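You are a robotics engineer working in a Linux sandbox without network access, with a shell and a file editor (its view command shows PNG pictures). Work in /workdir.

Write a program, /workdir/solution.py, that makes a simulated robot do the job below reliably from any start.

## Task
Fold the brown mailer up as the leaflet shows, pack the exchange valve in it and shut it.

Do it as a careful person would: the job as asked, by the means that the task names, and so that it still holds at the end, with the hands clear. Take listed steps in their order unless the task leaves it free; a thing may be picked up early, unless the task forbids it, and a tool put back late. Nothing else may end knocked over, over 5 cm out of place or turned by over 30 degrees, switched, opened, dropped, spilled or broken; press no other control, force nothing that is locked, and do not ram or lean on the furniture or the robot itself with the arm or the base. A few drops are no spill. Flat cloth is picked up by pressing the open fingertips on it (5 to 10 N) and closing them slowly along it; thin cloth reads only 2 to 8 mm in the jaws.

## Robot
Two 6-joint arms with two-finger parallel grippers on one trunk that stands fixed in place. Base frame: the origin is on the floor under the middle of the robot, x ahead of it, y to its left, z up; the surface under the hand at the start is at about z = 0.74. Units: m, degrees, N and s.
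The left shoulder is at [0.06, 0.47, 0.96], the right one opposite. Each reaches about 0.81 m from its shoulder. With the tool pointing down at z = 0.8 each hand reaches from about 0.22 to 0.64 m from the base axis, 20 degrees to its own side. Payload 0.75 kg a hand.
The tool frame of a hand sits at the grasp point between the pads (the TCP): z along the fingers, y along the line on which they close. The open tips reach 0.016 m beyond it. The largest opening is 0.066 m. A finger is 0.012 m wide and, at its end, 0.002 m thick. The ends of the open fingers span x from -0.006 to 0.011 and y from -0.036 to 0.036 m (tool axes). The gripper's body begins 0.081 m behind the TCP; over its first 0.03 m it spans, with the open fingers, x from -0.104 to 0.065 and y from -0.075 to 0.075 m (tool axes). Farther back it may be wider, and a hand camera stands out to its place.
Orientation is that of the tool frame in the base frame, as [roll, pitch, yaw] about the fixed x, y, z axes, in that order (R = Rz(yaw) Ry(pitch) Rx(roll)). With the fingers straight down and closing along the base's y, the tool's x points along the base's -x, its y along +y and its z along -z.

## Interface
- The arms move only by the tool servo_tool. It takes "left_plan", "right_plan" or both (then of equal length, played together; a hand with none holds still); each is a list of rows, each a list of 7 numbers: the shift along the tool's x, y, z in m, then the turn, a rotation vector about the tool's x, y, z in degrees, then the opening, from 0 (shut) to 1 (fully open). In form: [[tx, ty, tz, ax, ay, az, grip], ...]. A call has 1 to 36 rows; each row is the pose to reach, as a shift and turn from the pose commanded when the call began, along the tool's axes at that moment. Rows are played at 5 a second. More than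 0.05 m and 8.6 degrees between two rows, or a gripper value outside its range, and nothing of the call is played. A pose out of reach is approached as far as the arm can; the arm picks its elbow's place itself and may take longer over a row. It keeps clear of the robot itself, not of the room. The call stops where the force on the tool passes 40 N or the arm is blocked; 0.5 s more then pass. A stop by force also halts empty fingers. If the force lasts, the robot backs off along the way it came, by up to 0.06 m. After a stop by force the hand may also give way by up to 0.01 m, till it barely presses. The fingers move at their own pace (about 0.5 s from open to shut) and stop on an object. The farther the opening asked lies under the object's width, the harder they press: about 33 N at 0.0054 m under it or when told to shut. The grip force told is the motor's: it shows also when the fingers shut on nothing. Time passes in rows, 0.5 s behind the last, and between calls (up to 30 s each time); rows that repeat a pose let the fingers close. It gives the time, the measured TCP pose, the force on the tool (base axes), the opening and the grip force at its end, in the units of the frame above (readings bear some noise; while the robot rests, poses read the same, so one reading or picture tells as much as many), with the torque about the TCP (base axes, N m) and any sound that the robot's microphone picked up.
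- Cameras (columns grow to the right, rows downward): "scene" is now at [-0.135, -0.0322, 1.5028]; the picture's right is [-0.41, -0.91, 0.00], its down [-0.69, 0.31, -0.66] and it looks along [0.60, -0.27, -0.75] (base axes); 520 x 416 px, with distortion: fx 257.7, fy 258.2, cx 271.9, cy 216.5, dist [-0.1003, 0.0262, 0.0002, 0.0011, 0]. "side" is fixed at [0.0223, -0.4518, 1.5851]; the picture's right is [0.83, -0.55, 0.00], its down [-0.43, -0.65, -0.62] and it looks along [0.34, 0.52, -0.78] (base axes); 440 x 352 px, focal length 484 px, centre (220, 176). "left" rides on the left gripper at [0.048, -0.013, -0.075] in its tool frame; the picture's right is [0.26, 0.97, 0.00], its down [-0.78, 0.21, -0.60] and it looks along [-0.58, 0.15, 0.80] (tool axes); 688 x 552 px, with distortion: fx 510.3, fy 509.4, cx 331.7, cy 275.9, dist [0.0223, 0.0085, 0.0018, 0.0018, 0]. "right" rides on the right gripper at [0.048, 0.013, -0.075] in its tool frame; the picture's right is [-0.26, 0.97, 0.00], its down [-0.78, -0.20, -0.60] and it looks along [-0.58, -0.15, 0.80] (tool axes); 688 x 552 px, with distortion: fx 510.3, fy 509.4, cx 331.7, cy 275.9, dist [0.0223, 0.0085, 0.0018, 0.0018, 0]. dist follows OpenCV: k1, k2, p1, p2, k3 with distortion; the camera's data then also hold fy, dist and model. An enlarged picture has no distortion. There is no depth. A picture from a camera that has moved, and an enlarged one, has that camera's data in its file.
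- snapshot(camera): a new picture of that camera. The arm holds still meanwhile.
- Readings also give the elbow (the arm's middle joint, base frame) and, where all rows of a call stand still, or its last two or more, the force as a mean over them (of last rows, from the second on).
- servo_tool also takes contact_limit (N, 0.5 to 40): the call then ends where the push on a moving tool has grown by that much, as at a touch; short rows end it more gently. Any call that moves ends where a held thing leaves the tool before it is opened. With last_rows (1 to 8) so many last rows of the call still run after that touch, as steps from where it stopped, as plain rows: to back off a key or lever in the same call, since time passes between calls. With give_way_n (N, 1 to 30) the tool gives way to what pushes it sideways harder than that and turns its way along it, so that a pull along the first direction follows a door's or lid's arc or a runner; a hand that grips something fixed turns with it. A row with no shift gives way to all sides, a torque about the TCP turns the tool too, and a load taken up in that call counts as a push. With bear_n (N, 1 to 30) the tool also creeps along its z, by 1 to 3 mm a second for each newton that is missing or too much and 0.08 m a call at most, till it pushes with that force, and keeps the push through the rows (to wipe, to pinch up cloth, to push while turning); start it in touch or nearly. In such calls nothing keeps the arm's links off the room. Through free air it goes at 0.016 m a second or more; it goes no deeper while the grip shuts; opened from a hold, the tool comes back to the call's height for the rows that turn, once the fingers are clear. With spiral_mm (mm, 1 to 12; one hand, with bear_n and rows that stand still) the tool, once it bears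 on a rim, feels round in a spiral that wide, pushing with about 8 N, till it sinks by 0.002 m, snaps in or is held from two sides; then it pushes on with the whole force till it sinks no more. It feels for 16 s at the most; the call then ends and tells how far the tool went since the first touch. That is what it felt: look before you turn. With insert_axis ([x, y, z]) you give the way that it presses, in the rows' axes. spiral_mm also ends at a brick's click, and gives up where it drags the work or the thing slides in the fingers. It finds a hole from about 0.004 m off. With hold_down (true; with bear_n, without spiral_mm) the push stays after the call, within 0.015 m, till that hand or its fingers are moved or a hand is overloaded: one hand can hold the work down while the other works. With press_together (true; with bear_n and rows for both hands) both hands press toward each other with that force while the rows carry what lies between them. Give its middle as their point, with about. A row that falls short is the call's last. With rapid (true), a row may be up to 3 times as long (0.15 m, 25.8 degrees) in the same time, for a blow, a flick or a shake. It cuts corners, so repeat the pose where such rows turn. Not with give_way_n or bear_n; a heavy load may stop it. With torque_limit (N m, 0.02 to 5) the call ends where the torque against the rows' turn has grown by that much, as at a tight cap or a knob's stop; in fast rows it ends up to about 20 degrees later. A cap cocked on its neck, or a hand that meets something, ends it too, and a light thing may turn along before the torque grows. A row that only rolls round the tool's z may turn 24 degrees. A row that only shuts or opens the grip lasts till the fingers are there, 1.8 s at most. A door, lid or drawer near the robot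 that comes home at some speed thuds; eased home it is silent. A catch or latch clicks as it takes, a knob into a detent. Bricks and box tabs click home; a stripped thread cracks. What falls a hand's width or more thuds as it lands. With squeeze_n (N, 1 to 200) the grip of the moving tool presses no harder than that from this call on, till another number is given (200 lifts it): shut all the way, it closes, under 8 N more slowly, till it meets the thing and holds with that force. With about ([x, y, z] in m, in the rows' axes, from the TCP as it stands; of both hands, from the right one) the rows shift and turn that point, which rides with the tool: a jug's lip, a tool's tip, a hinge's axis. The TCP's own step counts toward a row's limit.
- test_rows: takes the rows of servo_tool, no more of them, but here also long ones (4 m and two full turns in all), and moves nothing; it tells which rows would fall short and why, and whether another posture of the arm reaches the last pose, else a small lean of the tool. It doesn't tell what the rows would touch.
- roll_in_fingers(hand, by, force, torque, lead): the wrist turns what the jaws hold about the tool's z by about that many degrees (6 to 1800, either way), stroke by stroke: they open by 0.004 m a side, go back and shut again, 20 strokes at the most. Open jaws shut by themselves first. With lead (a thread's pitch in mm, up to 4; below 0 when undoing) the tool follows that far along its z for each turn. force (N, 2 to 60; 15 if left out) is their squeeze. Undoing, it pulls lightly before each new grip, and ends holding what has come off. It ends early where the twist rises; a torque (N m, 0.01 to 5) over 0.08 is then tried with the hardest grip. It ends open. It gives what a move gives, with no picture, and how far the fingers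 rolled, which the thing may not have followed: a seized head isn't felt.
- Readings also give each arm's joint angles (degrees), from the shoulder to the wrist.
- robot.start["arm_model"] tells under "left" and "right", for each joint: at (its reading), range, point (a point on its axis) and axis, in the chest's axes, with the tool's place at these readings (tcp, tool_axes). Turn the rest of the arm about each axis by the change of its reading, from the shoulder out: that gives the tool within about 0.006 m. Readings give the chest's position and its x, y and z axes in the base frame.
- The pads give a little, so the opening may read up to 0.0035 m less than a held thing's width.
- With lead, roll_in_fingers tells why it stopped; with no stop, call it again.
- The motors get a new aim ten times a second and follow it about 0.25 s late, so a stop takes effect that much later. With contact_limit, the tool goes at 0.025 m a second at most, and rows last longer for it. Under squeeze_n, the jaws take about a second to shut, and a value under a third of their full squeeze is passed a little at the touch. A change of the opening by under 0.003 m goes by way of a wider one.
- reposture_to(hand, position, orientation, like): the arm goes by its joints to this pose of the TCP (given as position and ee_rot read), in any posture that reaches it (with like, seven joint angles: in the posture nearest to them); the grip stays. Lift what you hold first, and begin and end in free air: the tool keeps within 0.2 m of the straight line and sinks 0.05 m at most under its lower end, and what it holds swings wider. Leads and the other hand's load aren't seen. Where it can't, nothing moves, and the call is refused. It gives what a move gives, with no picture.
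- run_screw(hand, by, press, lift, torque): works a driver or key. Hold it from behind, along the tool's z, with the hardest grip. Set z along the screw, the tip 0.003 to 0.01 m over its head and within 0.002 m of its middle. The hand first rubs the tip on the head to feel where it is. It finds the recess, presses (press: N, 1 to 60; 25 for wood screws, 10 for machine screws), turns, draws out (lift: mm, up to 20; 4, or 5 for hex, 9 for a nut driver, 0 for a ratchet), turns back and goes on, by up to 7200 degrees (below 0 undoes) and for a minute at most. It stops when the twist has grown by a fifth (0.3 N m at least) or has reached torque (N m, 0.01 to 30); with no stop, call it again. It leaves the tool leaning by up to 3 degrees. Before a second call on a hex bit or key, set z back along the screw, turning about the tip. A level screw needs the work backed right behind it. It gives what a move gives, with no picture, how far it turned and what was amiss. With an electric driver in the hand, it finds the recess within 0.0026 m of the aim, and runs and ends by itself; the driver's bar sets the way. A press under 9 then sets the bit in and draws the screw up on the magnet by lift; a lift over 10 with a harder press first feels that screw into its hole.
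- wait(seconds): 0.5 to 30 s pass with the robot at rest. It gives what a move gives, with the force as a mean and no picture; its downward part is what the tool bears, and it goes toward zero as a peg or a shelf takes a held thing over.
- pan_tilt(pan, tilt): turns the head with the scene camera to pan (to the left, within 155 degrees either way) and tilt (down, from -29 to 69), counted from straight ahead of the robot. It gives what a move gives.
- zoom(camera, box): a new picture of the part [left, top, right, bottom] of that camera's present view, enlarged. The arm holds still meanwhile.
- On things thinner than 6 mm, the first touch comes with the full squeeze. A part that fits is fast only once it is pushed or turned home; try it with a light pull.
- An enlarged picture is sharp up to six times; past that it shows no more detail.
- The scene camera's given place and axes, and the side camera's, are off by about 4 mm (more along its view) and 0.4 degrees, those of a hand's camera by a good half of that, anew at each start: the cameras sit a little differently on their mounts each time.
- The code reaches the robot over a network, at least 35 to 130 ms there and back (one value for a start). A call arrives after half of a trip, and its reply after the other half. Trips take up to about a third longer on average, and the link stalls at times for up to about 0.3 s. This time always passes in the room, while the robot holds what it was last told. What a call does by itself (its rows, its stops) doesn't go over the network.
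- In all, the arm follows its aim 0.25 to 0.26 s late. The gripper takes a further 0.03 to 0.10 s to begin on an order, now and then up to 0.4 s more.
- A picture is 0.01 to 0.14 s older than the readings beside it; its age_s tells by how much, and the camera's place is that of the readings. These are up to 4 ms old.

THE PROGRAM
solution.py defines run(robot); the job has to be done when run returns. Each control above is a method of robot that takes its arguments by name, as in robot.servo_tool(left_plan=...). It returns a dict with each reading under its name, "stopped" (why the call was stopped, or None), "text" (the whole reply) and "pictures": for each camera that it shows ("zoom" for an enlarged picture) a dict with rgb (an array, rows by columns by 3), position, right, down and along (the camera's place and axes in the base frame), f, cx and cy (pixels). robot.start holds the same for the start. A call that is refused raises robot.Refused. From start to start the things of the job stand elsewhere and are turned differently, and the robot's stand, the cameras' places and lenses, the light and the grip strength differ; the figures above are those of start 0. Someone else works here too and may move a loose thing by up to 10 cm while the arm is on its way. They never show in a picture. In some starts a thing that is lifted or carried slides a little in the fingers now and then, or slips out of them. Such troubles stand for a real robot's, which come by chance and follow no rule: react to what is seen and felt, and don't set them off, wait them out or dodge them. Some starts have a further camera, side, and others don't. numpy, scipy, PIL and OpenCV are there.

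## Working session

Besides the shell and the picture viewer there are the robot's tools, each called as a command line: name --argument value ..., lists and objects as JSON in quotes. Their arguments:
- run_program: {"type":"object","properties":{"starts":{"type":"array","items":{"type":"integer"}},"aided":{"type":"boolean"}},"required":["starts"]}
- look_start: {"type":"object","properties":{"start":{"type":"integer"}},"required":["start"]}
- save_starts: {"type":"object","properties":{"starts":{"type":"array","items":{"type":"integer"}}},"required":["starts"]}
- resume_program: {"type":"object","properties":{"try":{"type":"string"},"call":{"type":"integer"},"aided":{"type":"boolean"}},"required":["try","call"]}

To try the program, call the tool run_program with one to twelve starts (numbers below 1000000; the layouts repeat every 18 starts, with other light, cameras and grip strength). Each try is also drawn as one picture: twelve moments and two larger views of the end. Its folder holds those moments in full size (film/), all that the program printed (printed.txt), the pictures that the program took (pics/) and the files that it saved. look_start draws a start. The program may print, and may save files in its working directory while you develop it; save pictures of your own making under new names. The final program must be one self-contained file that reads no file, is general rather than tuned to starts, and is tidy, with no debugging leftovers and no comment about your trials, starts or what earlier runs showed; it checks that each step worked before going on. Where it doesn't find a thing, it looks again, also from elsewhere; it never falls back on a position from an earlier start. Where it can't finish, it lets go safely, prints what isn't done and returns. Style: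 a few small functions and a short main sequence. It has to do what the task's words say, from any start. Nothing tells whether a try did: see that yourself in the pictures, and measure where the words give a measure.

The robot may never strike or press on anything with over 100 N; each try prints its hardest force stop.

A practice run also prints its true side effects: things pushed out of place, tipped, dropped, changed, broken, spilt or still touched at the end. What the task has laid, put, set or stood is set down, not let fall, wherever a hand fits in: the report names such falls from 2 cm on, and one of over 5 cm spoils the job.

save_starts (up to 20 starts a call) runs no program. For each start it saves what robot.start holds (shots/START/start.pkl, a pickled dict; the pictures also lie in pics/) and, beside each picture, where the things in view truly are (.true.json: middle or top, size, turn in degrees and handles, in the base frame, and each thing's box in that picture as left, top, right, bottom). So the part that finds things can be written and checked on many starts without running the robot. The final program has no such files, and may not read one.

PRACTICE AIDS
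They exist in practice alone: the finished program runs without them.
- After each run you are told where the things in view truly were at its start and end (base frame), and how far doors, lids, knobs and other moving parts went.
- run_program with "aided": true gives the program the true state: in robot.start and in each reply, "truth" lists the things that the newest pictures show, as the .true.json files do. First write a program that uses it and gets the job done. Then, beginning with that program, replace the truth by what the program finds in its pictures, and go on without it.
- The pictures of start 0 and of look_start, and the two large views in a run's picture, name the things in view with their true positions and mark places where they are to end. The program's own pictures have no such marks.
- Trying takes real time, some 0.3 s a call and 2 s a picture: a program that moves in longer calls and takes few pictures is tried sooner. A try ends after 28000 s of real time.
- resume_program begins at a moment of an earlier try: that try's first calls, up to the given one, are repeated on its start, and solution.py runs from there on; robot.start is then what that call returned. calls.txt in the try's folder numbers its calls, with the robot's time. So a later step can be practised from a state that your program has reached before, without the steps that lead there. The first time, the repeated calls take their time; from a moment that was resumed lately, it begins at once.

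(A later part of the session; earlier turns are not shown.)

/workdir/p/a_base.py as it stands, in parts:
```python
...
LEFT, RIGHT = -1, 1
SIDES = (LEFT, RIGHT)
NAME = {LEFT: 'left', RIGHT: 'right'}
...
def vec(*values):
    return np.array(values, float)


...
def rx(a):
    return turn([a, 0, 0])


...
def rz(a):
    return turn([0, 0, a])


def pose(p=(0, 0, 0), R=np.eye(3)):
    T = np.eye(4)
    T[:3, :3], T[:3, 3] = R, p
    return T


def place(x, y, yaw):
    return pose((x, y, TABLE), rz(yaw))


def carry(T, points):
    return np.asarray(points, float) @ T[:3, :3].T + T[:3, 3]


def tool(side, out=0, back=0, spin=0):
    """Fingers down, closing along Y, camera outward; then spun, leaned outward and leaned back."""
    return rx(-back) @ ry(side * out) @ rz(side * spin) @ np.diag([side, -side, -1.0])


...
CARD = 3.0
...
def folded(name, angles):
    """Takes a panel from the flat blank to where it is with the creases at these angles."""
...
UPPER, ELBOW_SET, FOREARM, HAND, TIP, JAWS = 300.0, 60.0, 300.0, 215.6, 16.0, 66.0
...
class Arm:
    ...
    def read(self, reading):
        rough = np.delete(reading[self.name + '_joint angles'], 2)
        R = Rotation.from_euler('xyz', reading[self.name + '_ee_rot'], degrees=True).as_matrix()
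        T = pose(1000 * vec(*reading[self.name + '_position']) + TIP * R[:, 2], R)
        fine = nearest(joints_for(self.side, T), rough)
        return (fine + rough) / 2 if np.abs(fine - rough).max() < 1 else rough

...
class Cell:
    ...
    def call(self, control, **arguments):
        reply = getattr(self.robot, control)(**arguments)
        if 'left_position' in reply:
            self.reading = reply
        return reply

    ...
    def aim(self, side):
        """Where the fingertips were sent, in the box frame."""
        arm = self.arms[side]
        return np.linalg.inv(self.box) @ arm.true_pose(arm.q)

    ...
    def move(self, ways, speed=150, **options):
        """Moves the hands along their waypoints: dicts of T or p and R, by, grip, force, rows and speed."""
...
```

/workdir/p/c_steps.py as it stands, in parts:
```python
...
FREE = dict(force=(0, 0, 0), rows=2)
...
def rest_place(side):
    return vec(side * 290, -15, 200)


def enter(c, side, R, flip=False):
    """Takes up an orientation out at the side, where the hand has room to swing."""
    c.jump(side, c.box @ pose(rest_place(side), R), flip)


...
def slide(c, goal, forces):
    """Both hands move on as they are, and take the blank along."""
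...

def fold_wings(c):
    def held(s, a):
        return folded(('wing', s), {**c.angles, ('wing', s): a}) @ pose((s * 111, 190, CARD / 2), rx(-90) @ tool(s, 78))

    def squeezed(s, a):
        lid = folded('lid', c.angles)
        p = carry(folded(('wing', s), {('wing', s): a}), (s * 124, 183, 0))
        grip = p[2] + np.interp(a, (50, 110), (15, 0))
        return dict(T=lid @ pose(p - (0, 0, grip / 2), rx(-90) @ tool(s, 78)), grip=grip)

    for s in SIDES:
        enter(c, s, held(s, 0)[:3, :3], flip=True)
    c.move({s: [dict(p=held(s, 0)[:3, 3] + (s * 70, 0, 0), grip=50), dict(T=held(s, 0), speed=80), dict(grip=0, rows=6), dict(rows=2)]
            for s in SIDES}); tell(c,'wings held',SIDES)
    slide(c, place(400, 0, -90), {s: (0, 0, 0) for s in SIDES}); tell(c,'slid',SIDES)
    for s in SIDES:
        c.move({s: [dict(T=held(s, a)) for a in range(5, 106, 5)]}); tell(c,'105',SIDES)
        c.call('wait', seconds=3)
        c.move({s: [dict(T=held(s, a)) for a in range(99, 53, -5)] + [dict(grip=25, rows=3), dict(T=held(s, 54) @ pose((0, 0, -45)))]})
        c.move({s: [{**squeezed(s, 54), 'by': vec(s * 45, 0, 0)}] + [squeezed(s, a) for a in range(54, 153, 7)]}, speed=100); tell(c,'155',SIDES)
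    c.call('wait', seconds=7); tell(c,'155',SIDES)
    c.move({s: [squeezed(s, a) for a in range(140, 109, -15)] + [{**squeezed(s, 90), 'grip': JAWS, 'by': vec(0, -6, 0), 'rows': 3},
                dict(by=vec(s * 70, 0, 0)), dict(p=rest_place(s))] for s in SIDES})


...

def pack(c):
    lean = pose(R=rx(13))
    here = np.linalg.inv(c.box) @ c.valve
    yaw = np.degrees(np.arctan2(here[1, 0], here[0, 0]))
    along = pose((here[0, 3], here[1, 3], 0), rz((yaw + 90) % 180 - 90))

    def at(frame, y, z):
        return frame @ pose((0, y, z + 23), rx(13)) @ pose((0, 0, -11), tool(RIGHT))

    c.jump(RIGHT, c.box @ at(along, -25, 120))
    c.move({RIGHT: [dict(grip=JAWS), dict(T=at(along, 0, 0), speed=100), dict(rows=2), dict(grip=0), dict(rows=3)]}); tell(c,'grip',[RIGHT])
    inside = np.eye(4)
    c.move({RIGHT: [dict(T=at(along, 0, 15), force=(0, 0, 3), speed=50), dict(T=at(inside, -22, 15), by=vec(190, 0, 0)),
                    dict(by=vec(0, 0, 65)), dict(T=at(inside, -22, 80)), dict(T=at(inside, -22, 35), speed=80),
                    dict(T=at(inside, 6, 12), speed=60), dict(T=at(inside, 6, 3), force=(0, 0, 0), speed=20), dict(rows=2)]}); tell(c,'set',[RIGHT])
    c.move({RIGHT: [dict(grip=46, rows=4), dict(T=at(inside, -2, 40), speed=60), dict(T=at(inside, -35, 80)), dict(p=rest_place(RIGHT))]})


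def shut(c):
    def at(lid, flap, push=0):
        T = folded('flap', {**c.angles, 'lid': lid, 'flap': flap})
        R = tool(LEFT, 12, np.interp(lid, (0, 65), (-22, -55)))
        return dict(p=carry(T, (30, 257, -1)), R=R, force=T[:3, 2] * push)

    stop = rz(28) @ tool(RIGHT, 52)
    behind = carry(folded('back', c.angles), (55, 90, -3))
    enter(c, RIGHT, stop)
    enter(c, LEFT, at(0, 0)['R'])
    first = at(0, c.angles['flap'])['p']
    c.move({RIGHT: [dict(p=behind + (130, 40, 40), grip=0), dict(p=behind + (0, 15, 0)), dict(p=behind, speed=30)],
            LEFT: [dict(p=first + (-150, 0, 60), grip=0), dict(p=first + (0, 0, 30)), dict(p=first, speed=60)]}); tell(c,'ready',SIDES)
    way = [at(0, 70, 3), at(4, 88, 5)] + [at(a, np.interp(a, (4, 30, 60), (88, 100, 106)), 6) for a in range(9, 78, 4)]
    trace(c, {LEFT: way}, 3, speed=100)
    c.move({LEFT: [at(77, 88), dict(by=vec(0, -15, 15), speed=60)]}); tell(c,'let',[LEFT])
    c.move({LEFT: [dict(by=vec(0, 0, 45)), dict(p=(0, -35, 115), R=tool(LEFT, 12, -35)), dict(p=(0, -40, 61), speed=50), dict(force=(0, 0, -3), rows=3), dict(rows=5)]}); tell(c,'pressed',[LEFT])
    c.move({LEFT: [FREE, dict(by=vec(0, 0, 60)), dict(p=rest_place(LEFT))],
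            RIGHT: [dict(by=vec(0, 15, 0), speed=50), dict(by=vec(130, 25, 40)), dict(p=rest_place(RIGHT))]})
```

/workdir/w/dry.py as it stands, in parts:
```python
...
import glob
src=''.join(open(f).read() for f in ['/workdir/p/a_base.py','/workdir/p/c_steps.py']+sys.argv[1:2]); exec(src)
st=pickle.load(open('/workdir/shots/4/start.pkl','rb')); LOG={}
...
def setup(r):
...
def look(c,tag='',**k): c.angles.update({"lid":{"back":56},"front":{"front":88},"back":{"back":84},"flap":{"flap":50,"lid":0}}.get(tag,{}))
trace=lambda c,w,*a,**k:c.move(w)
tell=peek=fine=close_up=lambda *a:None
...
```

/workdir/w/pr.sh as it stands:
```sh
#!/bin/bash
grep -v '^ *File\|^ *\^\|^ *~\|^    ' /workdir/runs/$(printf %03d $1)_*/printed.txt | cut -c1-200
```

```bash
cd /workdir && python - <<'E'
s=open('p/c_steps.py').read()
a=s.index("def fold_wings"); b=s.index("def pack")
s=s[:a]+'''def on_flap(c, s, angle, down=0):
    T = folded('flap', {**c.angles, 'flap': angle}) @ pose((s * 52, 253, CARD / 2), rx(-90) @ tool(s, 58))
    return dict(T=T, force=(0, 0, -down))


def take_flap(c, s):
    T = on_flap(c, s, c.angles['flap'])['T']
    enter(c, s, T[:3, :3], flip=True)
    c.move({s: [dict(T=T @ pose((0, 0, -70)), grip=50), dict(T=T, speed=80), dict(grip=0, rows=6), dict(rows=2),
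                on_flap(c, s, c.angles['flap'], 7)]}); tell(c,'flap held',[s])


def leave_flap(c, s):
    c.move({s: [FREE, dict(grip=25, rows=3), dict(T=c.aim(s) @ pose((0, 0, -70))), dict(p=rest_place(s))]})


def fold_flap(c, s):
    c.move({s: [on_flap(c, s, a, np.interp(a, (0, 100), (8, 5))) for a in range(5, 101, 5)]}); tell(c,'100',[s])
    c.call('wait', seconds=3)
    c.move({s: [on_flap(c, s, a, 5) for a in range(94, 53, -5)]})
    c.angles['flap'] = 54


def fold_wing(c, s):
    wing = ('wing', s)

    def held(a):
        return folded(wing, {**c.angles, wing: a}) @ pose((s * 111, 190, CARD / 2), rx(-90) @ tool(s, 78))

    def squeezed(a, push=0):
        p = carry(folded(wing, {wing: a}), (s * 124, 183, 0))
        grip = p[2] + np.interp(a, (50, 110), (15, -2))
        T = folded('lid', c.angles) @ pose(p - (0, 0, grip / 2), rx(-90) @ tool(s, 78))
        return dict(T=T, grip=grip, force=(-s * push * np.sin(np.radians(a)), 0, 0))

    T = held(c.angles[wing])
    enter(c, s, T[:3, :3], flip=True)
    c.move({s: [dict(T=T @ pose((0, 0, -70)), grip=50), dict(T=T, speed=80), dict(grip=0, rows=6), dict(rows=2)]}); tell(c,'wing held',SIDES)
    if s == LEFT:
        slide(c, place(400, 0, -90), {s: (0, 0, 0), -s: (0, 0, -3)}); tell(c,'slid',SIDES)
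    c.move({s: [dict(T=held(a)) for a in range(5, 106, 5)]}); tell(c,'105',SIDES)
    c.call('wait', seconds=3)
    c.move({s: [dict(T=held(a)) for a in range(99, 53, -5)] + [dict(grip=25, rows=3), dict(T=held(54) @ pose((0, 0, -45)))]})
    c.move({s: [{**squeezed(54), 'by': vec(s * 45, 0, 0)}] + [squeezed(a, 5) for a in range(54, 155, 5)],
            -s: [dict(rows=12), dict(force=(s * 3, 0, -7), rows=5)]}, speed=100); tell(c,'155',SIDES)
    c.call('wait', seconds=7); tell(c,'155',SIDES)
    c.move({s: [squeezed(a) for a in range(140, 109, -15)] + [{**squeezed(90), 'grip': JAWS, 'by': vec(0, -6, 0), 'rows': 3},
                dict(by=vec(s * 70, 0, 0)), dict(p=rest_place(s))], -s: [dict(force=(0, 0, -5), rows=3)]})


'''+s[b:]
a=s.index("def shut")
s=s[:a]+'''def shut(c):
    def at(lid, flap, push=0):
        back = np.interp(lid, (0, 4, 30, 60), (c.angles['back'], 91, 90, 86))
        T = folded('flap', {'back': back, 'lid': lid, 'flap': flap})
        R = tool(LEFT, 12, np.interp(lid, (0, 65), (-22, -50)))
        return dict(p=carry(T, (30, 263, -1)), R=R, force=T[:3, 2] * push)

    stop = rz(28) @ tool(RIGHT, 52)
    behind = carry(folded('back', c.angles), (55, 90, -6))
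    enter(c, RIGHT, stop)
    enter(c, LEFT, at(0, 0)['R'])
    first = at(0, c.angles['flap'] - 5)['p']
    c.move({RIGHT: [dict(p=behind + (130, 40, 40), grip=0), dict(p=behind + (0, 15, 0)), dict(p=behind, speed=30)],
            LEFT: [dict(p=first + (-150, 0, 60), grip=0), dict(p=first + (0, 8, 20)), dict(p=first, speed=60)]}); tell(c,'ready',SIDES)
    way = [at(4, 58, 2), at(7, 72, 3), at(10, 88, 5)] + [at(a, np.interp(a, (10, 30, 60), (88, 100, 108)), 6) for a in range(14, 75, 4)]
    trace(c, {LEFT: way, RIGHT: [dict(rows=14), dict(force=(0, -3, 0), rows=6)]}, 3, speed=100)
    c.move({LEFT: [at(74, 90), dict(by=vec(0, -15, 15), speed=60)], RIGHT: [FREE]}); tell(c,'let',[LEFT])
    c.move({LEFT: [dict(by=vec(0, 0, 45)), dict(p=(0, -35, 120), R=tool(LEFT, 12, -35)), dict(p=(0, -40, 61), speed=50), dict(force=(0, 0, -3), rows=3), dict(rows=5)]}); tell(c,'pressed',[LEFT])
    c.move({LEFT: [FREE, dict(by=vec(0, 0, 60)), dict(p=rest_place(LEFT))],
            RIGHT: [dict(by=vec(0, 15, 0), speed=50), dict(by=vec(130, 25, 40)), dict(p=rest_place(RIGHT))]})
'''
open('p/c_steps.py','w').write(s)
E
cat > p/e5.py <<'E'
def run(robot):
    c=setup(robot)
    for s in SIDES:
        take_flap(c,-s)
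        if s==LEFT: fold_flap(c,-s)
        fold_wing(c,s); leave_flap(c,-s); look(c,'wing')
    pack(c); look(c,'packed')
    shut(c); look(c,'shut'); c.call('wait',seconds=10); look(c,'end')
E
python w/dry.py p/e5.py 54 146; ./mk p/e5.py 54 146
```

```text
take_flap 1 F q1max 35 q3 -113..-110 q4 -67..-52 q5 59..87 q2max 121 step 6 slab 198 table 200 hands 343   LID 0 [52, 70, 195]
fold_flap 1 F q1max 38 q3 -110..-14 q4 -64..-28 q5 -87..81 q2max 112 step 13 slab 131 table 89 hands 344   LID 0 [52, 68, 195]
fold_wing -1 F q1max 48 q3 -98..101 q4 -83..-30 q5 -49..55 q2max 133 step 14 slab 81 table 91 hands 72   LID 0 [-111, 66, 132]
fold_wing 1 F q1max 45 q3 -101..97 q4 -84..-30 q5 -49..45 q2max 135 step 14 slab 81 table 91 hands 73   LID 0 [111, 66, 132]
leave_flap 1 F q1max 22 q3 -79..-47 q4 -60..-34 q5 -20..-18 q2max 144 step 6 slab 143 table 145 hands 340   LID 0 [52, 52, 187]
take_flap -1 F q1max 24 q3 -75..-45 q4 -56..-30 q5 -17..-16 q2max 141 step 5 slab 142 table 146 hands 343   LID 0 [-64, 46, 192]
leave_flap -1 F q1max 24 q3 -75..-45 q4 -56..-30 q5 -17..-16 q2max 141 step 5 slab 142 table 146 hands 340   LID 0 [-52, 52, 187]
pack 1 N q1max 54 q3 -16..-5 q4 33..66 q5 -61..-23 q2max 114 step 9 slab 109 table 83 hands 173   LID 0 [234, 80, 27]
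shut 1 N q1max 64 q3 46..56 q4 71..87 q5 -127..-109 q2max 103 step 8 slab 214 table 48 hands 118   LID 0 [55, 74, 32]
shut -1 N q1max 46 q3 -67..8 q4 27..77 q5 -65..34 q2max 133 step 12 slab 18 table 63 hands 45  SLAB [30, -72, 85] LID 5 [30, 58, 218]
```

resume_program --try "054_start4" --call 146 --aided true

```text
start 4: the program crashed; ended at 594 s after 36 calls; force stops 0; side effects: none; picture: runs/057_start4/film.png
truly, at the start (base frame, m): brown mailer middle [0.32, 0.021, 0.741], turned -83.0 degrees; exchange valve middle [0.491, -0.175, 0.763], turned 6.0 degrees; brown mailer inside top [0.324, 0.021, 0.743], turned -83.0 degrees; brown mailer right wall top middle [0.339, -0.138, 0.741], turned to 0.0 degrees (shut 90.0, open 0.0); brown mailer right inner wall middle [0.342, -0.17, 0.741], turned to 0.0 degrees (shut 90.0, open 0.0); brown mailer right outer wall middle [0.335, -0.106, 0.741], turned to -0.0 degrees (shut 90.0, open 0.0); brown mailer right front ear middle [0.248, -0.109, 0.741], turned to -0.0 degrees (shut 90.0, open 0.0); brown mailer left outer wall middle [0.306, 0.148, 0.741], turned to -0.0 degrees (shut 90.0, open 0.0); brown mailer left back ear middle [0.393, 0.151, 0.741], turned to 0.0 degrees (shut 90.0, open 0.0); brown mailer left wall top middle [0.302, 0.18, 0.741], turned to 0.0 degrees (shut 90.0, open 0.0); brown mailer right back ear middle [0.42, -0.09, 0.741], turned to 0.0 degrees (shut 90.0, open 0.0); brown mailer left inner wall middle [0.299, 0.211, 0.741], turned to 0.0 degrees (shut 90.0, open 0.0); brown mailer left front ear middle [0.221, 0.131, 0.741], turned to -0.0 degrees (shut 90.0, open 0.0); brown mailer back wall middle [0.408, 0.031, 0.741], turned to -0.0 degrees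 (shut 90.0, open 0.0); brown mailer front wall middle [0.233, 0.011, 0.741], turned to 0.0 degrees (shut 90.0, open 0.0); brown mailer left lid wing middle [0.483, 0.148, 0.741], turned to 0.0 degrees (shut 90.0, open 0.0)
truly, at the end (base frame, m): brown mailer middle [0.397, 0.197, 0.741], turned -107.0 degrees; exchange valve middle [0.4, 0.008, 0.763], turned -88.0 degrees; brown mailer inside top [0.401, 0.195, 0.743], turned -107.0 degrees; brown mailer right lid wing middle [0.413, 0.089, 0.859], turned to 57.5 degrees (shut 90.0, open 0.0); brown mailer left lid wing middle [0.464, 0.266, 0.859], turned to 93.7 degrees (shut 90.0, open 0.0); brown mailer left wall top middle [0.425, 0.288, 0.8], turned to 88.9 degrees (shut 90.0, open 0.0); brown mailer right wall top middle [0.369, 0.106, 0.799], turned to 93.3 degrees (shut 90.0, open 0.0); brown mailer left outer wall middle [0.426, 0.291, 0.771], turned to 89.5 degrees (shut 90.0, open 0.0); brown mailer left front ear middle [0.391, 0.298, 0.771], turned to 89.5 degrees (shut 90.0, open 0.0); brown mailer right outer wall middle [0.368, 0.102, 0.771], turned to 89.5 degrees (shut 90.0, open 0.0); brown mailer left inner wall middle [0.424, 0.284, 0.771], turned to 90.4 degrees (shut 90.0, open 0.0); brown mailer right front ear middle [0.335, 0.116, 0.771], turned to 89.5 degrees (shut 90.0, open 0.0); brown mailer right inner wall middle [0.37, 0.109, 0.771], turned to 86.0 degrees (shut 90.0, open 0.0); brown mailer right back ear middle [0.402, 0.095, 0.771], turned to 89.5 degrees (shut 90.0, open 0.0); brown mailer tuck flap middle [0.442, 0.183, 0.93], turned to 54.1 degrees (shut 90.0, open 0.0); brown mailer lid middle [0.459, 0.177, 0.857], turned to 1.5 degrees (shut 90.0, open 0.0)
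truly, parts that move: brown mailer right wall top turns from 90 (shut) to 0 (open) degrees: 0 at the start, 0 to 93.7 on the way, 93.3 at the end; brown mailer right inner wall turns from 90 (shut) to 0 (open) degrees: 0 at the start, 0 to 86 on the way, 86 at the end; brown mailer right outer wall turns from 90 (shut) to 0 (open) degrees: -0 at the start, -0 to 89.5 on the way, 89.5 at the end; brown mailer right front ear turns from 90 (shut) to 0 (open) degrees: -0 at the start, -0 to 89.5 on the way, 89.5 at the end; brown mailer left outer wall turns from 90 (shut) to 0 (open) degrees: -0 at the start, -0 to 89.5 on the way, 89.5 at the end; brown mailer left back ear turns from 90 (shut) to 0 (open) degrees: 0 at the start, 0 to 0 on the way, 0 at the end; brown mailer left wall top turns from 90 (shut) to 0 (open) degrees: 0 at the start, 0 to 89 on the way, 88.9 at the end; brown mailer right back ear turns from 90 (shut) to 0 (open) degrees: 0 at the start, 0 to 89.5 on the way, 89.5 at the end
, 4] w2.1
160 155 box [396.0, -1.0, -90.0]  |l err[3, -3, 0] F[-2, -4, 1] w17.1 |r err[2, -2, -2] F[1, 1, 5] w2.1
163 wing box [396.0, -1.0, -90.0] Lw=94
165 flap held box [396.0, -2.0, -90.0] flap=55 |l err[1, 0, 0] F[-2, -1, 9] w2.0
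167 wing held box [396.0, -2.0, -90.0]  |l err[1, 0, 0] F[-1, -1, 6] w2.0 |r err[1, 2, -1] F[1, 0, 2] w2.1
168 105 box [396.0, -2.0, -90.0] Rw=104 |l err[1, 1, 0] F[-1, -2, 6] w2.0 |r err[1, 0, -2] F[5, -2, 0] w2.1
171 155 box [399.0, 7.0, -87.7] tilt6 z0.748 flap=59 Rw=101 |l err[-12, 14, -2] F[-8, 1, 8] w2.0 |r err[20, 19, 0] F[13, -4, 4] w17.6
172 155 box [399.0, 8.0, -87.4] tilt6 z0.748  |l err[-13, 15, -1] F[-10, -1, 7] w2.0 |r err[19, 20, 0] F[12, -2, 2] w17.6
175 wing box [393.0, 1.0, -89.7] flap=54 Rw=61
177 grip box [393.0, 1.0, -89.7]  |r err[0, -1, 0] F[1, -4, 2] w35.1
178 set box [397.0, 196.0, -107.1] tilt8 z0.749 lid=13 |r err[-6, 2, 10] F[5, -5, 9] w35.1
180 packed box [397.0, 197.0, -107.0] Rw=58
Traceback (most recent call last):
  File "solution.py", line 747, in run
    shut(c); look(c,'shut'); c.call('wait',seconds=10); look(c,'end')
    ~~~~^^^
  File "solution.py", line 732, in shut
    c.move({RIGHT: [dict(p=behind + (130, 40, 40), grip=0), dict(p=behind + (0, 15, 0)), dict(p=behind, speed=30)],
    ~~~~~~^^^^^^^^^^^^^^^^^^^^^^^^^^^^^^^^^^^^^^^^^^^^^^^^^^^^^^^^^^^^^^^^^^^^^^^^^^^^^^^^^^^^^^^^^^^^^^^^^^^^^^^^^
  File "solution.py", line 289, in move
    plans = {NAME[s] + '_plan': self.plan(s, own[:36]) for s, own in rows.items()}
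                                ~~~~~~~~~^^^^^^^^^^^^^
  File "solution.py", line 276, in plan
    q = nearest(arm.solve(self.box @ T), arm.q)
                ~~~~~~~~~^^^^^^^^^^^^^^
  File "solution.py", line 197, in solve
    return joints_for(self.side, pose(-self.shift) @ T) - self.offset
           ~~~~~~~~~~^^^^^^^^^^^^^^^^^^^^^^^^^^^^^^^^^^
  File "solution.py", line 156, in joints_for
    raise Trouble(f'a place is out of the {NAME[side]} arm\'s reach')
<run_path>.Trouble: a place is out of the right arm's reach
```

```bash
cd /workdir && w/pr.sh 57 | head -16
```

```text
147 resumed box [437.0, 9.0, -94.1] front~86 back~86 Lfe=90 Lbe~90 Lo=90 Lt=89 Li=90 Lw=2 Rfe=90 Rbe=90 Ro=90 Rt=94 Ri=86
149 flap held box [437.0, 9.0, -94.0]  |r err[0, 2, -1] F[3, -2, 7] w2.1
150 100 box [437.0, 9.0, -94.0] tilt1 z0.743 lid=4 flap=97 |r err[1, 1, 0] F[4, -3, 8] w2.1
154 wing held box [438.0, 9.0, -94.4] flap=54 |l err[2, 1, -2] F[-1, -3, 1] w1.7 |r err[2, 3, -1] F[0, 0, 0] w2.1
155 slid box [399.0, 1.0, -90.0]  |l err[1, -3, -1] F[0, 2, -3] w1.7 |r err[0, 0, -1] F[-3, 4, 1] w2.1
156 105 box [400.0, -1.0, -90.0] Lw=104 |l err[1, -1, -1] F[-5, -2, 0] w1.7 |r err[2, 1, -1] F[-2, 3, 1] w2.1
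159 155 box [396.0, -1.0, -90.0] Lw=158 |l err[2, -4, 0] F[-4, -4, 1] w17.1 |r err[2, -1, -1] F[0, 2, 4] w2.1
160 155 box [396.0, -1.0, -90.0]  |l err[3, -3, 0] F[-2, -4, 1] w17.1 |r err[2, -2, -2] F[1, 1, 5] w2.1
163 wing box [396.0, -1.0, -90.0] Lw=94
165 flap held box [396.0, -2.0, -90.0] flap=55 |l err[1, 0, 0] F[-2, -1, 9] w2.0
167 wing held box [396.0, -2.0, -90.0]  |l err[1, 0, 0] F[-1, -1, 6] w2.0 |r err[1, 2, -1] F[1, 0, 2] w2.1
168 105 box [396.0, -2.0, -90.0] Rw=104 |l err[1, 1, 0] F[-1, -2, 6] w2.0 |r err[1, 0, -2] F[5, -2, 0] w2.1
171 155 box [399.0, 7.0, -87.7] tilt6 z0.748 flap=59 Rw=101 |l err[-12, 14, -2] F[-8, 1, 8] w2.0 |r err[20, 19, 0] F[13, -4, 4] w17.6
172 155 box [399.0, 8.0, -87.4] tilt6 z0.748  |l err[-13, 15, -1] F[-10, -1, 7] w2.0 |r err[19, 20, 0] F[12, -2, 2] w17.6
175 wing box [393.0, 1.0, -89.7] flap=54 Rw=61
177 grip box [393.0, 1.0, -89.7]  |r err[0, -1, 0] F[1, -4, 2] w35.1
```

```bash
cd /workdir && python - <<'E'
s=open('p/c_steps.py').read()
s=s.replace("np.interp(a, (50, 110), (15, -2))","np.interp(a, (100, 130), (14, -2))")
s=s.replace("for a in range(54, 155, 5)]","for a in range(52, 153, 5)]")
open('p/c_steps.py','w').write(s)
E
cat > p/e5.py <<'E'
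def run(robot):
    c=setup(robot)
    pack(c); look(c,'packed')
    for s in SIDES:
        take_flap(c,-s)
        if s==LEFT: fold_flap(c,-s)
        fold_wing(c,s); leave_flap(c,-s); look(c,'wing',**{NAME[s][0].upper()+'w':80})
    shut(c); look(c,'shut'); c.call('wait',seconds=10); look(c,'end')
E
./mk p/e5.py 54 146
```

```text
(no output)
```

resume_program --try "054_start4" --call 146 --aided true

```text
start 4: the program ran to its end; ended at 629 s after 50 calls; force stops 0; side effects: none; picture: runs/058_start4/film.png
truly, at the start (base frame, m): brown mailer middle [0.32, 0.021, 0.741], turned -83.0 degrees; exchange valve middle [0.491, -0.175, 0.763], turned 6.0 degrees; brown mailer inside top [0.324, 0.021, 0.743], turned -83.0 degrees; brown mailer right wall top middle [0.339, -0.138, 0.741], turned to 0.0 degrees (shut 90.0, open 0.0); brown mailer right inner wall middle [0.342, -0.17, 0.741], turned to 0.0 degrees (shut 90.0, open 0.0); brown mailer right outer wall middle [0.335, -0.106, 0.741], turned to -0.0 degrees (shut 90.0, open 0.0); brown mailer right front ear middle [0.248, -0.109, 0.741], turned to -0.0 degrees (shut 90.0, open 0.0); brown mailer left outer wall middle [0.306, 0.148, 0.741], turned to -0.0 degrees (shut 90.0, open 0.0); brown mailer left back ear middle [0.393, 0.151, 0.741], turned to 0.0 degrees (shut 90.0, open 0.0); brown mailer left wall top middle [0.302, 0.18, 0.741], turned to 0.0 degrees (shut 90.0, open 0.0); brown mailer right back ear middle [0.42, -0.09, 0.741], turned to 0.0 degrees (shut 90.0, open 0.0); brown mailer left inner wall middle [0.299, 0.211, 0.741], turned to 0.0 degrees (shut 90.0, open 0.0); brown mailer left front ear middle [0.221, 0.131, 0.741], turned to -0.0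 degrees (shut 90.0, open 0.0); brown mailer back wall middle [0.408, 0.031, 0.741], turned to -0.0 degrees (shut 90.0, open 0.0); brown mailer front wall middle [0.233, 0.011, 0.741], turned to 0.0 degrees (shut 90.0, open 0.0); brown mailer left lid wing middle [0.483, 0.148, 0.741], turned to 0.0 degrees (shut 90.0, open 0.0)
truly, at the end (base frame, m): brown mailer middle [0.4, -0.002, 0.741], turned -92.0 degrees; exchange valve middle [0.408, -0.012, 0.766], turned -90.0 degrees; brown mailer inside top [0.404, -0.002, 0.743], turned -92.0 degrees; brown mailer left lid wing middle [0.419, 0.084, 0.843], turned to 92.3 degrees (shut 90.0, open 0.0); brown mailer right lid wing middle [0.414, -0.089, 0.843], turned to 92.2 degrees (shut 90.0, open 0.0); brown mailer left wall top middle [0.403, 0.093, 0.8], turned to 88.8 degrees (shut 90.0, open 0.0); brown mailer right wall top middle [0.398, -0.097, 0.799], turned to 93.5 degrees (shut 90.0, open 0.0); brown mailer left outer wall middle [0.403, 0.097, 0.771], turned to 89.5 degrees (shut 90.0, open 0.0); brown mailer left front ear middle [0.368, 0.094, 0.771], turned to 89.5 degrees (shut 90.0, open 0.0); brown mailer right outer wall middle [0.398, -0.1, 0.771], turned to 89.5 degrees (shut 90.0, open 0.0); brown mailer left inner wall middle [0.403, 0.089, 0.771], turned to 90.4 degrees (shut 90.0, open 0.0); brown mailer right front ear middle [0.363, -0.096, 0.771], turned to 89.5 degrees (shut 90.0, open 0.0); brown mailer right inner wall middle [0.398, -0.093, 0.771], turned to 85.8 degrees (shut 90.0, open 0.0); brown mailer right back ear middle [0.431, -0.098, 0.77], turned to 89.5 degrees (shut 90.0, open 0.0); brown mailer tuck flap middle [0.385, -0.002, 0.902], turned to 65.1 degrees (shut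 90.0, open 0.0); brown mailer lid middle [0.436, -0.003, 0.851], turned to 27.8 degrees (shut 90.0, open 0.0)
truly, parts that move: brown mailer right wall top turns from 90 (shut) to 0 (open) degrees: 0 at the start, 0 to 93.7 on the way, 93.5 at the end; brown mailer right inner wall turns from 90 (shut) to 0 (open) degrees: 0 at the start, 0 to 85.8 on the way, 85.8 at the end; brown mailer right outer wall turns from 90 (shut) to 0 (open) degrees: -0 at the start, -0 to 89.5 on the way, 89.5 at the end; brown mailer right front ear turns from 90 (shut) to 0 (open) degrees: -0 at the start, -0 to 89.5 on the way, 89.5 at the end; brown mailer left outer wall turns from 90 (shut) to 0 (open) degrees: -0 at the start, -0 to 89.5 on the way, 89.5 at the end; brown mailer left back ear turns from 90 (shut) to 0 (open) degrees: 0 at the start, 0 to 0 on the way, 0 at the end; brown mailer left wall top turns from 90 (shut) to 0 (open) degrees: 0 at the start, 0 to 89 on the way, 88.8 at the end; brown mailer right back ear turns from 90 (shut) to 0 (open) degrees: 0 at the start, 0 to 89.5 on the way, 89.5 at the end
 |r err[1, 3, -1] F[2, -2, 8] w1.9
155 100 box [434.0, 19.0, -95.0] flap=98 |r err[1, 2, 0] F[5, -3, 8] w1.9
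159 wing held box [434.0, 18.0, -95.0] flap=53 |l err[2, -1, -1] F[-1, -4, 2] w2.0 |r err[3, 1, -1] F[-1, -1, 0] w1.9
160 slid box [401.0, 1.0, -90.6] lid=2 |l err[0, -1, -1] F[1, 3, -3] w2.0 |r err[1, 0, -1] F[-4, 4, 0] w1.9
161 105 box [400.0, 0.0, -91.0] Lw=105 |l err[0, -1, -1] F[-4, -3, 1] w2.0 |r err[2, 0, -1] F[-2, 5, 0] w1.9
164 155 box [399.0, -1.0, -90.0] Lw=157 |l err[3, -1, -1] F[-2, -1, 0] w17.7 |r err[3, -1, -1] F[1, 0, 3] w1.9
165 155 box [398.0, -1.0, -90.0]  |l err[4, -2, -1] F[-1, -1, 1] w18.5 |r err[3, -1, -1] F[1, 1, 5] w1.9
168 wing box [398.0, -1.0, -90.3] Lw=92
170 flap held box [398.0, -1.0, -90.0]  |l err[0, 2, -1] F[-2, -2, 8] w1.9
172 wing held box [398.0, -1.0, -90.3] flap=55 |l err[0, 2, -1] F[-2, -2, 7] w1.9 |r err[1, 2, -2] F[1, 0, 0] w2.1
173 105 box [398.0, -2.0, -90.0] Rw=104 |l err[1, 2, -1] F[1, 0, 8] w1.9 |r err[1, 0, -3] F[3, 0, 0] w2.1
176 155 box [398.0, -2.0, -90.9] Rw=154 |l err[1, 2, -1] F[-4, -1, 7] w1.9 |r err[3, 4, -1] F[2, 0, -1] w17.5
177 155 box [397.0, -2.0, -91.0] Rw=156 |l err[2, 2, -1] F[-3, 0, 7] w1.9 |r err[0, 3, -1] F[2, 1, 1] w17.8
180 wing box [397.0, -2.0, -90.9] Rw=92
183 ready box [396.0, -2.0, -91.0]  |l err[1, 0, 1] F[8, 6, 1] w0.0 |r err[1, 3, 1] F[-2, 6, -3] w0.0
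184 r3 box [396.0, -2.0, -91.0] lid=13 flap=75 |l err[0, 1, 0] F[5, 5, 2] w0.0 |r err[1, 3, 1] F[-2, 6, -2] w0.0
185 r6 box [396.0, -2.0, -91.0] back=88 lid=21 flap=95 |l err[0, 3, 2] F[6, 2, 4] w0.0 |r err[1, 3, 1] F[-2, 5, -2] w0.0
186 r9 box [396.0, -2.0, -91.0] lid=31 flap=101 |l err[1, 4, 5] F[4, 0, 4] w0.0 |r err[1, 2, 2] F[-2, 5, -2] w0.0
187 r12 box [396.0, -2.0, -91.0] lid=43 flap=110 |l err[1, 2, 2] F[1, -2, 6] w0.0 |r err[1, 2, 2] F[-2, 4, -1] w0.0
188 r15 box [400.0, -2.0, -91.0] lid=50 |l err[1, 4, 4] F[2, -3, 4] w0.0 |r err[1, 2, 1] F[-2, 7, -3] w0.0
189 r18 box [400.0, -2.0, -91.0] lid=61 flap=115 |l err[1, 3, 5] F[2, -3, 5] w0.0 |r err[1, 2, 1] F[-2, 7, -3] w0.0
190 r21 box [400.0, -2.0, -91.0] lid=69 |l err[1, 3, 5] F[1, -3, 2] w0.0 |r err[1, 2, 1] F[-3, 6, -2] w0.0
191 let box [400.0, -2.0, -92.0] lid=34 flap=68 |l err[1, 1, 0] F[4, 1, -3] w0.0
192 pressed box [400.0, -2.0, -92.0] lid=30 flap=66 |l err[-1, -2, -4] F[1, 0, 2] w0.0
194 shut box [400.0, -2.0, -91.5] lid=28
196 end box [400.0, -2.0, -91.5] front~85 back~88 lid=28 flap=65 Lfe=90 Lbe~90 Lo=90 Lt=89 Li=90 Lw=92 Rfe=90 Rbe=90 Ro=90 Rt=94 Ri=86 Rw=92
```

```bash
cd /workdir && w/pr.sh 58 | head -16
```

```text
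147 resumed box [437.0, 9.0, -94.1] front~86 back~86 Lfe=90 Lbe~90 Lo=90 Lt=89 Li=90 Lw=2 Rfe=90 Rbe=90 Ro=90 Rt=94 Ri=86
149 grip box [437.0, 9.0, -94.1]  |r err[0, 1, -2] F[1, -3, 2] w35.0
150 set box [434.0, 19.0, -94.6]  |r err[0, -1, -2] F[2, -2, 2] w35.0
152 packed box [434.0, 19.0, -94.6] 
154 flap held box [434.0, 19.0, -95.0]  |r err[1, 3, -1] F[2, -2, 8] w1.9
155 100 box [434.0, 19.0, -95.0] flap=98 |r err[1, 2, 0] F[5, -3, 8] w1.9
159 wing held box [434.0, 18.0, -95.0] flap=53 |l err[2, -1, -1] F[-1, -4, 2] w2.0 |r err[3, 1, -1] F[-1, -1, 0] w1.9
160 slid box [401.0, 1.0, -90.6] lid=2 |l err[0, -1, -1] F[1, 3, -3] w2.0 |r err[1, 0, -1] F[-4, 4, 0] w1.9
161 105 box [400.0, 0.0, -91.0] Lw=105 |l err[0, -1, -1] F[-4, -3, 1] w2.0 |r err[2, 0, -1] F[-2, 5, 0] w1.9
164 155 box [399.0, -1.0, -90.0] Lw=157 |l err[3, -1, -1] F[-2, -1, 0] w17.7 |r err[3, -1, -1] F[1, 0, 3] w1.9
165 155 box [398.0, -1.0, -90.0]  |l err[4, -2, -1] F[-1, -1, 1] w18.5 |r err[3, -1, -1] F[1, 1, 5] w1.9
168 wing box [398.0, -1.0, -90.3] Lw=92
170 flap held box [398.0, -1.0, -90.0]  |l err[0, 2, -1] F[-2, -2, 8] w1.9
172 wing held box [398.0, -1.0, -90.3] flap=55 |l err[0, 2, -1] F[-2, -2, 7] w1.9 |r err[1, 2, -2] F[1, 0, 0] w2.1
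173 105 box [398.0, -2.0, -90.0] Rw=104 |l err[1, 2, -1] F[1, 0, 8] w1.9 |r err[1, 0, -3] F[3, 0, 0] w2.1
176 155 box [398.0, -2.0, -90.9] Rw=154 |l err[1, 2, -1] F[-4, -1, 7] w1.9 |r err[3, 4, -1] F[2, 0, -1] w17.5
```

```bash
cd /workdir && python - <<'E'
s=open('p/c_steps.py').read()
s=s.replace("dict(T=at(inside, -22, 15), by=vec(190, 0, 0))","dict(T=at(inside, -22, 15), by=vec(280, 0, 0))")
s=s.replace("R = tool(LEFT, 12, np.interp(lid, (0, 65), (-22, -50)))","R = tool(LEFT, 12, np.interp(lid, (0, 55), (-22, -42)))")
s=s.replace("return dict(p=carry(T, (30, 263, -1)), R=R, force=T[:3, 2] * push)","return dict(p=carry(T, (30, 258, -1)), R=R, force=T[:3, :3] @ (0, np.interp(lid, (4, 20), (0, 2.5)), push))")
s=s.replace("[at(a, np.interp(a, (10, 30, 60), (88, 100, 108)), 6) for a in range(14, 75, 4)]","[at(a, np.interp(a, (10, 30, 60, 70, 82), (88, 98, 106, 106, 97)), 5) for a in range(14, 83, 4)]")
s=s.replace("c.move({LEFT: [at(74, 90), dict(by=vec(0, -15, 15), speed=60)], RIGHT: [FREE]})","c.call('wait', seconds=3); tell(c,'in',[LEFT])\n    c.move({LEFT: [dict(force=(0, 0, -2), rows=3), dict(by=vec(0, -18, 10), speed=30)], RIGHT: [FREE]})")
open('p/c_steps.py','w').write(s)
E
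cat > p/e5.py <<'E'
def run(robot):
    c=setup(robot)
    shut(c); look(c,'shut'); c.call('wait',seconds=20); look(c,'end')
E
./mk p/e5.py 58 180
```

```text
(no output)
```

resume_program --try "058_start4" --call 180 --aided true

```text
start 4: the program ran to its end; ended at 645 s after 19 calls; force stops 0; side effects: none; picture: runs/059_start4/film.png
truly, at the start (base frame, m): brown mailer middle [0.32, 0.021, 0.741], turned -83.0 degrees; exchange valve middle [0.491, -0.175, 0.763], turned 6.0 degrees; brown mailer inside top [0.324, 0.021, 0.743], turned -83.0 degrees; brown mailer right wall top middle [0.339, -0.138, 0.741], turned to 0.0 degrees (shut 90.0, open 0.0); brown mailer right inner wall middle [0.342, -0.17, 0.741], turned to 0.0 degrees (shut 90.0, open 0.0); brown mailer right outer wall middle [0.335, -0.106, 0.741], turned to -0.0 degrees (shut 90.0, open 0.0); brown mailer right front ear middle [0.248, -0.109, 0.741], turned to -0.0 degrees (shut 90.0, open 0.0); brown mailer left outer wall middle [0.306, 0.148, 0.741], turned to -0.0 degrees (shut 90.0, open 0.0); brown mailer left back ear middle [0.393, 0.151, 0.741], turned to 0.0 degrees (shut 90.0, open 0.0); brown mailer left wall top middle [0.302, 0.18, 0.741], turned to 0.0 degrees (shut 90.0, open 0.0); brown mailer right back ear middle [0.42, -0.09, 0.741], turned to 0.0 degrees (shut 90.0, open 0.0); brown mailer left inner wall middle [0.299, 0.211, 0.741], turned to 0.0 degrees (shut 90.0, open 0.0); brown mailer left front ear middle [0.221, 0.131, 0.741], turned to -0.0 degrees (shut 90.0, open 0.0); brown mailer back wall middle [0.408, 0.031, 0.741], turned to -0.0 degrees (shut 90.0, open 0.0); brown mailer front wall middle [0.233, 0.011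, 0.741], turned to 0.0 degrees (shut 90.0, open 0.0); brown mailer left lid wing middle [0.483, 0.148, 0.741], turned to 0.0 degrees (shut 90.0, open 0.0)
truly, at the end (base frame, m): brown mailer middle [0.398, -0.002, 0.741], turned -93.0 degrees; exchange valve middle [0.406, -0.012, 0.766], turned -92.0 degrees; brown mailer inside top [0.402, -0.002, 0.743], turned -93.0 degrees; brown mailer left wall top middle [0.403, 0.093, 0.8], turned to 88.8 degrees (shut 90.0, open 0.0); brown mailer right wall top middle [0.394, -0.097, 0.799], turned to 93.5 degrees (shut 90.0, open 0.0); brown mailer left front ear middle [0.367, 0.095, 0.771], turned to 89.5 degrees (shut 90.0, open 0.0); brown mailer left outer wall middle [0.403, 0.096, 0.771], turned to 89.5 degrees (shut 90.0, open 0.0); brown mailer left inner wall middle [0.403, 0.089, 0.771], turned to 90.4 degrees (shut 90.0, open 0.0); brown mailer right outer wall middle [0.394, -0.1, 0.771], turned to 89.5 degrees (shut 90.0, open 0.0); brown mailer left lid wing middle [0.406, 0.084, 0.776], turned to 92.3 degrees (shut 90.0, open 0.0); brown mailer right front ear middle [0.358, -0.095, 0.771], turned to 89.5 degrees (shut 90.0, open 0.0); brown mailer right back ear middle [0.428, -0.099, 0.77], turned to 89.5 degrees (shut 90.0, open 0.0); brown mailer right inner wall middle [0.394, -0.093, 0.771], turned to 85.8 degrees (shut 90.0, open 0.0); brown mailer right lid wing middle [0.398, -0.088, 0.776], turned to 92.2 degrees (shut 90.0, open 0.0); brown mailer lid middle [0.402, -0.002, 0.797], turned to 94.5 degrees (shut 90.0, open 0.0); brown mailer tuck flap middle [0.344, 0.001, 0.769], turned to 84.5 degrees (shut 90.0, open 0.0)
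truly, parts that move: brown mailer right wall top turns from 90 (shut) to 0 (open) degrees: 0 at the start, 0 to 93.7 on the way, 93.5 at the end; brown mailer right inner wall turns from 90 (shut) to 0 (open) degrees: 0 at the start, 0 to 85.8 on the way, 85.8 at the end; brown mailer right outer wall turns from 90 (shut) to 0 (open) degrees: -0 at the start, -0 to 89.5 on the way, 89.5 at the end; brown mailer right front ear turns from 90 (shut) to 0 (open) degrees: -0 at the start, -0 to 89.5 on the way, 89.5 at the end; brown mailer left outer wall turns from 90 (shut) to 0 (open) degrees: -0 at the start, -0 to 89.5 on the way, 89.5 at the end; brown mailer left back ear turns from 90 (shut) to 0 (open) degrees: 0 at the start, 0 to 0 on the way, 0 at the end; brown mailer left wall top turns from 90 (shut) to 0 (open) degrees: 0 at the start, 0 to 89 on the way, 88.8 at the end; brown mailer right back ear turns from 90 (shut) to 0 (open) degrees: 0 at the start, 0 to 89.5 on the way, 89.5 at the end
181 resumed box [397.0, -2.0, -90.9] front~85 back~86 flap=55 Lfe=90 Lbe~90 Lo=90 Lt=89 Li=90 Lw=92 Rfe=90 Rbe=90 Ro=90 Rt=94 Ri=86 Rw=92
184 ready box [397.0, -2.0, -91.0]  |l err[1, 0, 1] F[5, 4, 0] w0.0 |r err[1, 3, 1] F[-3, 7, -4] w0.0
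185 r3 box [396.0, -2.0, -91.0] lid=13 flap=71 |l err[0, 0, 2] F[5, 5, 3] w0.0 |r err[1, 2, 1] F[-3, 5, -3] w0.0
186 r6 box [396.0, -2.0, -91.0] back=88 lid=23 flap=92 |l err[0, 1, 1] F[3, 2, 6] w0.0 |r err[1, 2, 2] F[-2, 6, -2] w0.0
187 r9 box [396.0, -2.0, -91.0] lid=36 flap=96 |l err[0, -2, 1] F[2, 0, 5] w0.0 |r err[1, 2, 1] F[-3, 4, -3] w0.0
188 r12 box [401.0, -3.0, -91.0] lid=49 |l err[1, -4, -2] F[-1, -3, 6] w0.0 |r err[1, 2, 1] F[-3, 6, -3] w0.0
189 r15 box [401.0, -3.0, -91.0] lid=59 flap=99 |l err[1, -4, -3] F[1, -4, 4] w0.0 |r err[0, 2, 2] F[-3, 6, -2] w0.0
190 r18 box [401.0, -3.0, -91.0] lid=69 flap=101 |l err[2, -4, -2] F[1, -4, 4] w0.0 |r err[0, 3, 2] F[-3, 11, -2] w0.0
191 r21 box [401.0, -3.0, -91.0] lid=81 flap=94 |l err[2, -3, -2] F[2, -3, 2] w0.0 |r err[1, 2, 2] F[-3, 8, -3] w0.0
192 r24 box [401.0, -3.0, -92.0]  |l err[1, -2, 4] F[-4, -6, 10] w0.0 |r err[1, 2, 2] F[-3, 9, -3] w0.0
193 in box [401.0, -3.0, -92.0]  |l err[2, -1, 4] F[-4, -5, 9] w0.0
194 let box [398.0, -2.0, -93.0]  |l err[-1, -1, -4] F[4, 2, -2] w0.0
195 pressed box [398.0, -2.0, -93.0] lid=94 flap=84 |l err[0, 0, 0] F[-1, -1, 7] w0.0
197 shut box [398.0, -2.0, -92.6] 
199 end box [398.0, -2.0, -92.6] front~85 back~88 lid=94 flap=84 Lfe=90 Lbe~90 Lo=90 Lt=89 Li=90 Lw=92 Rfe=90 Rbe=90 Ro=90 Rt=94 Ri=86 Rw=92
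```

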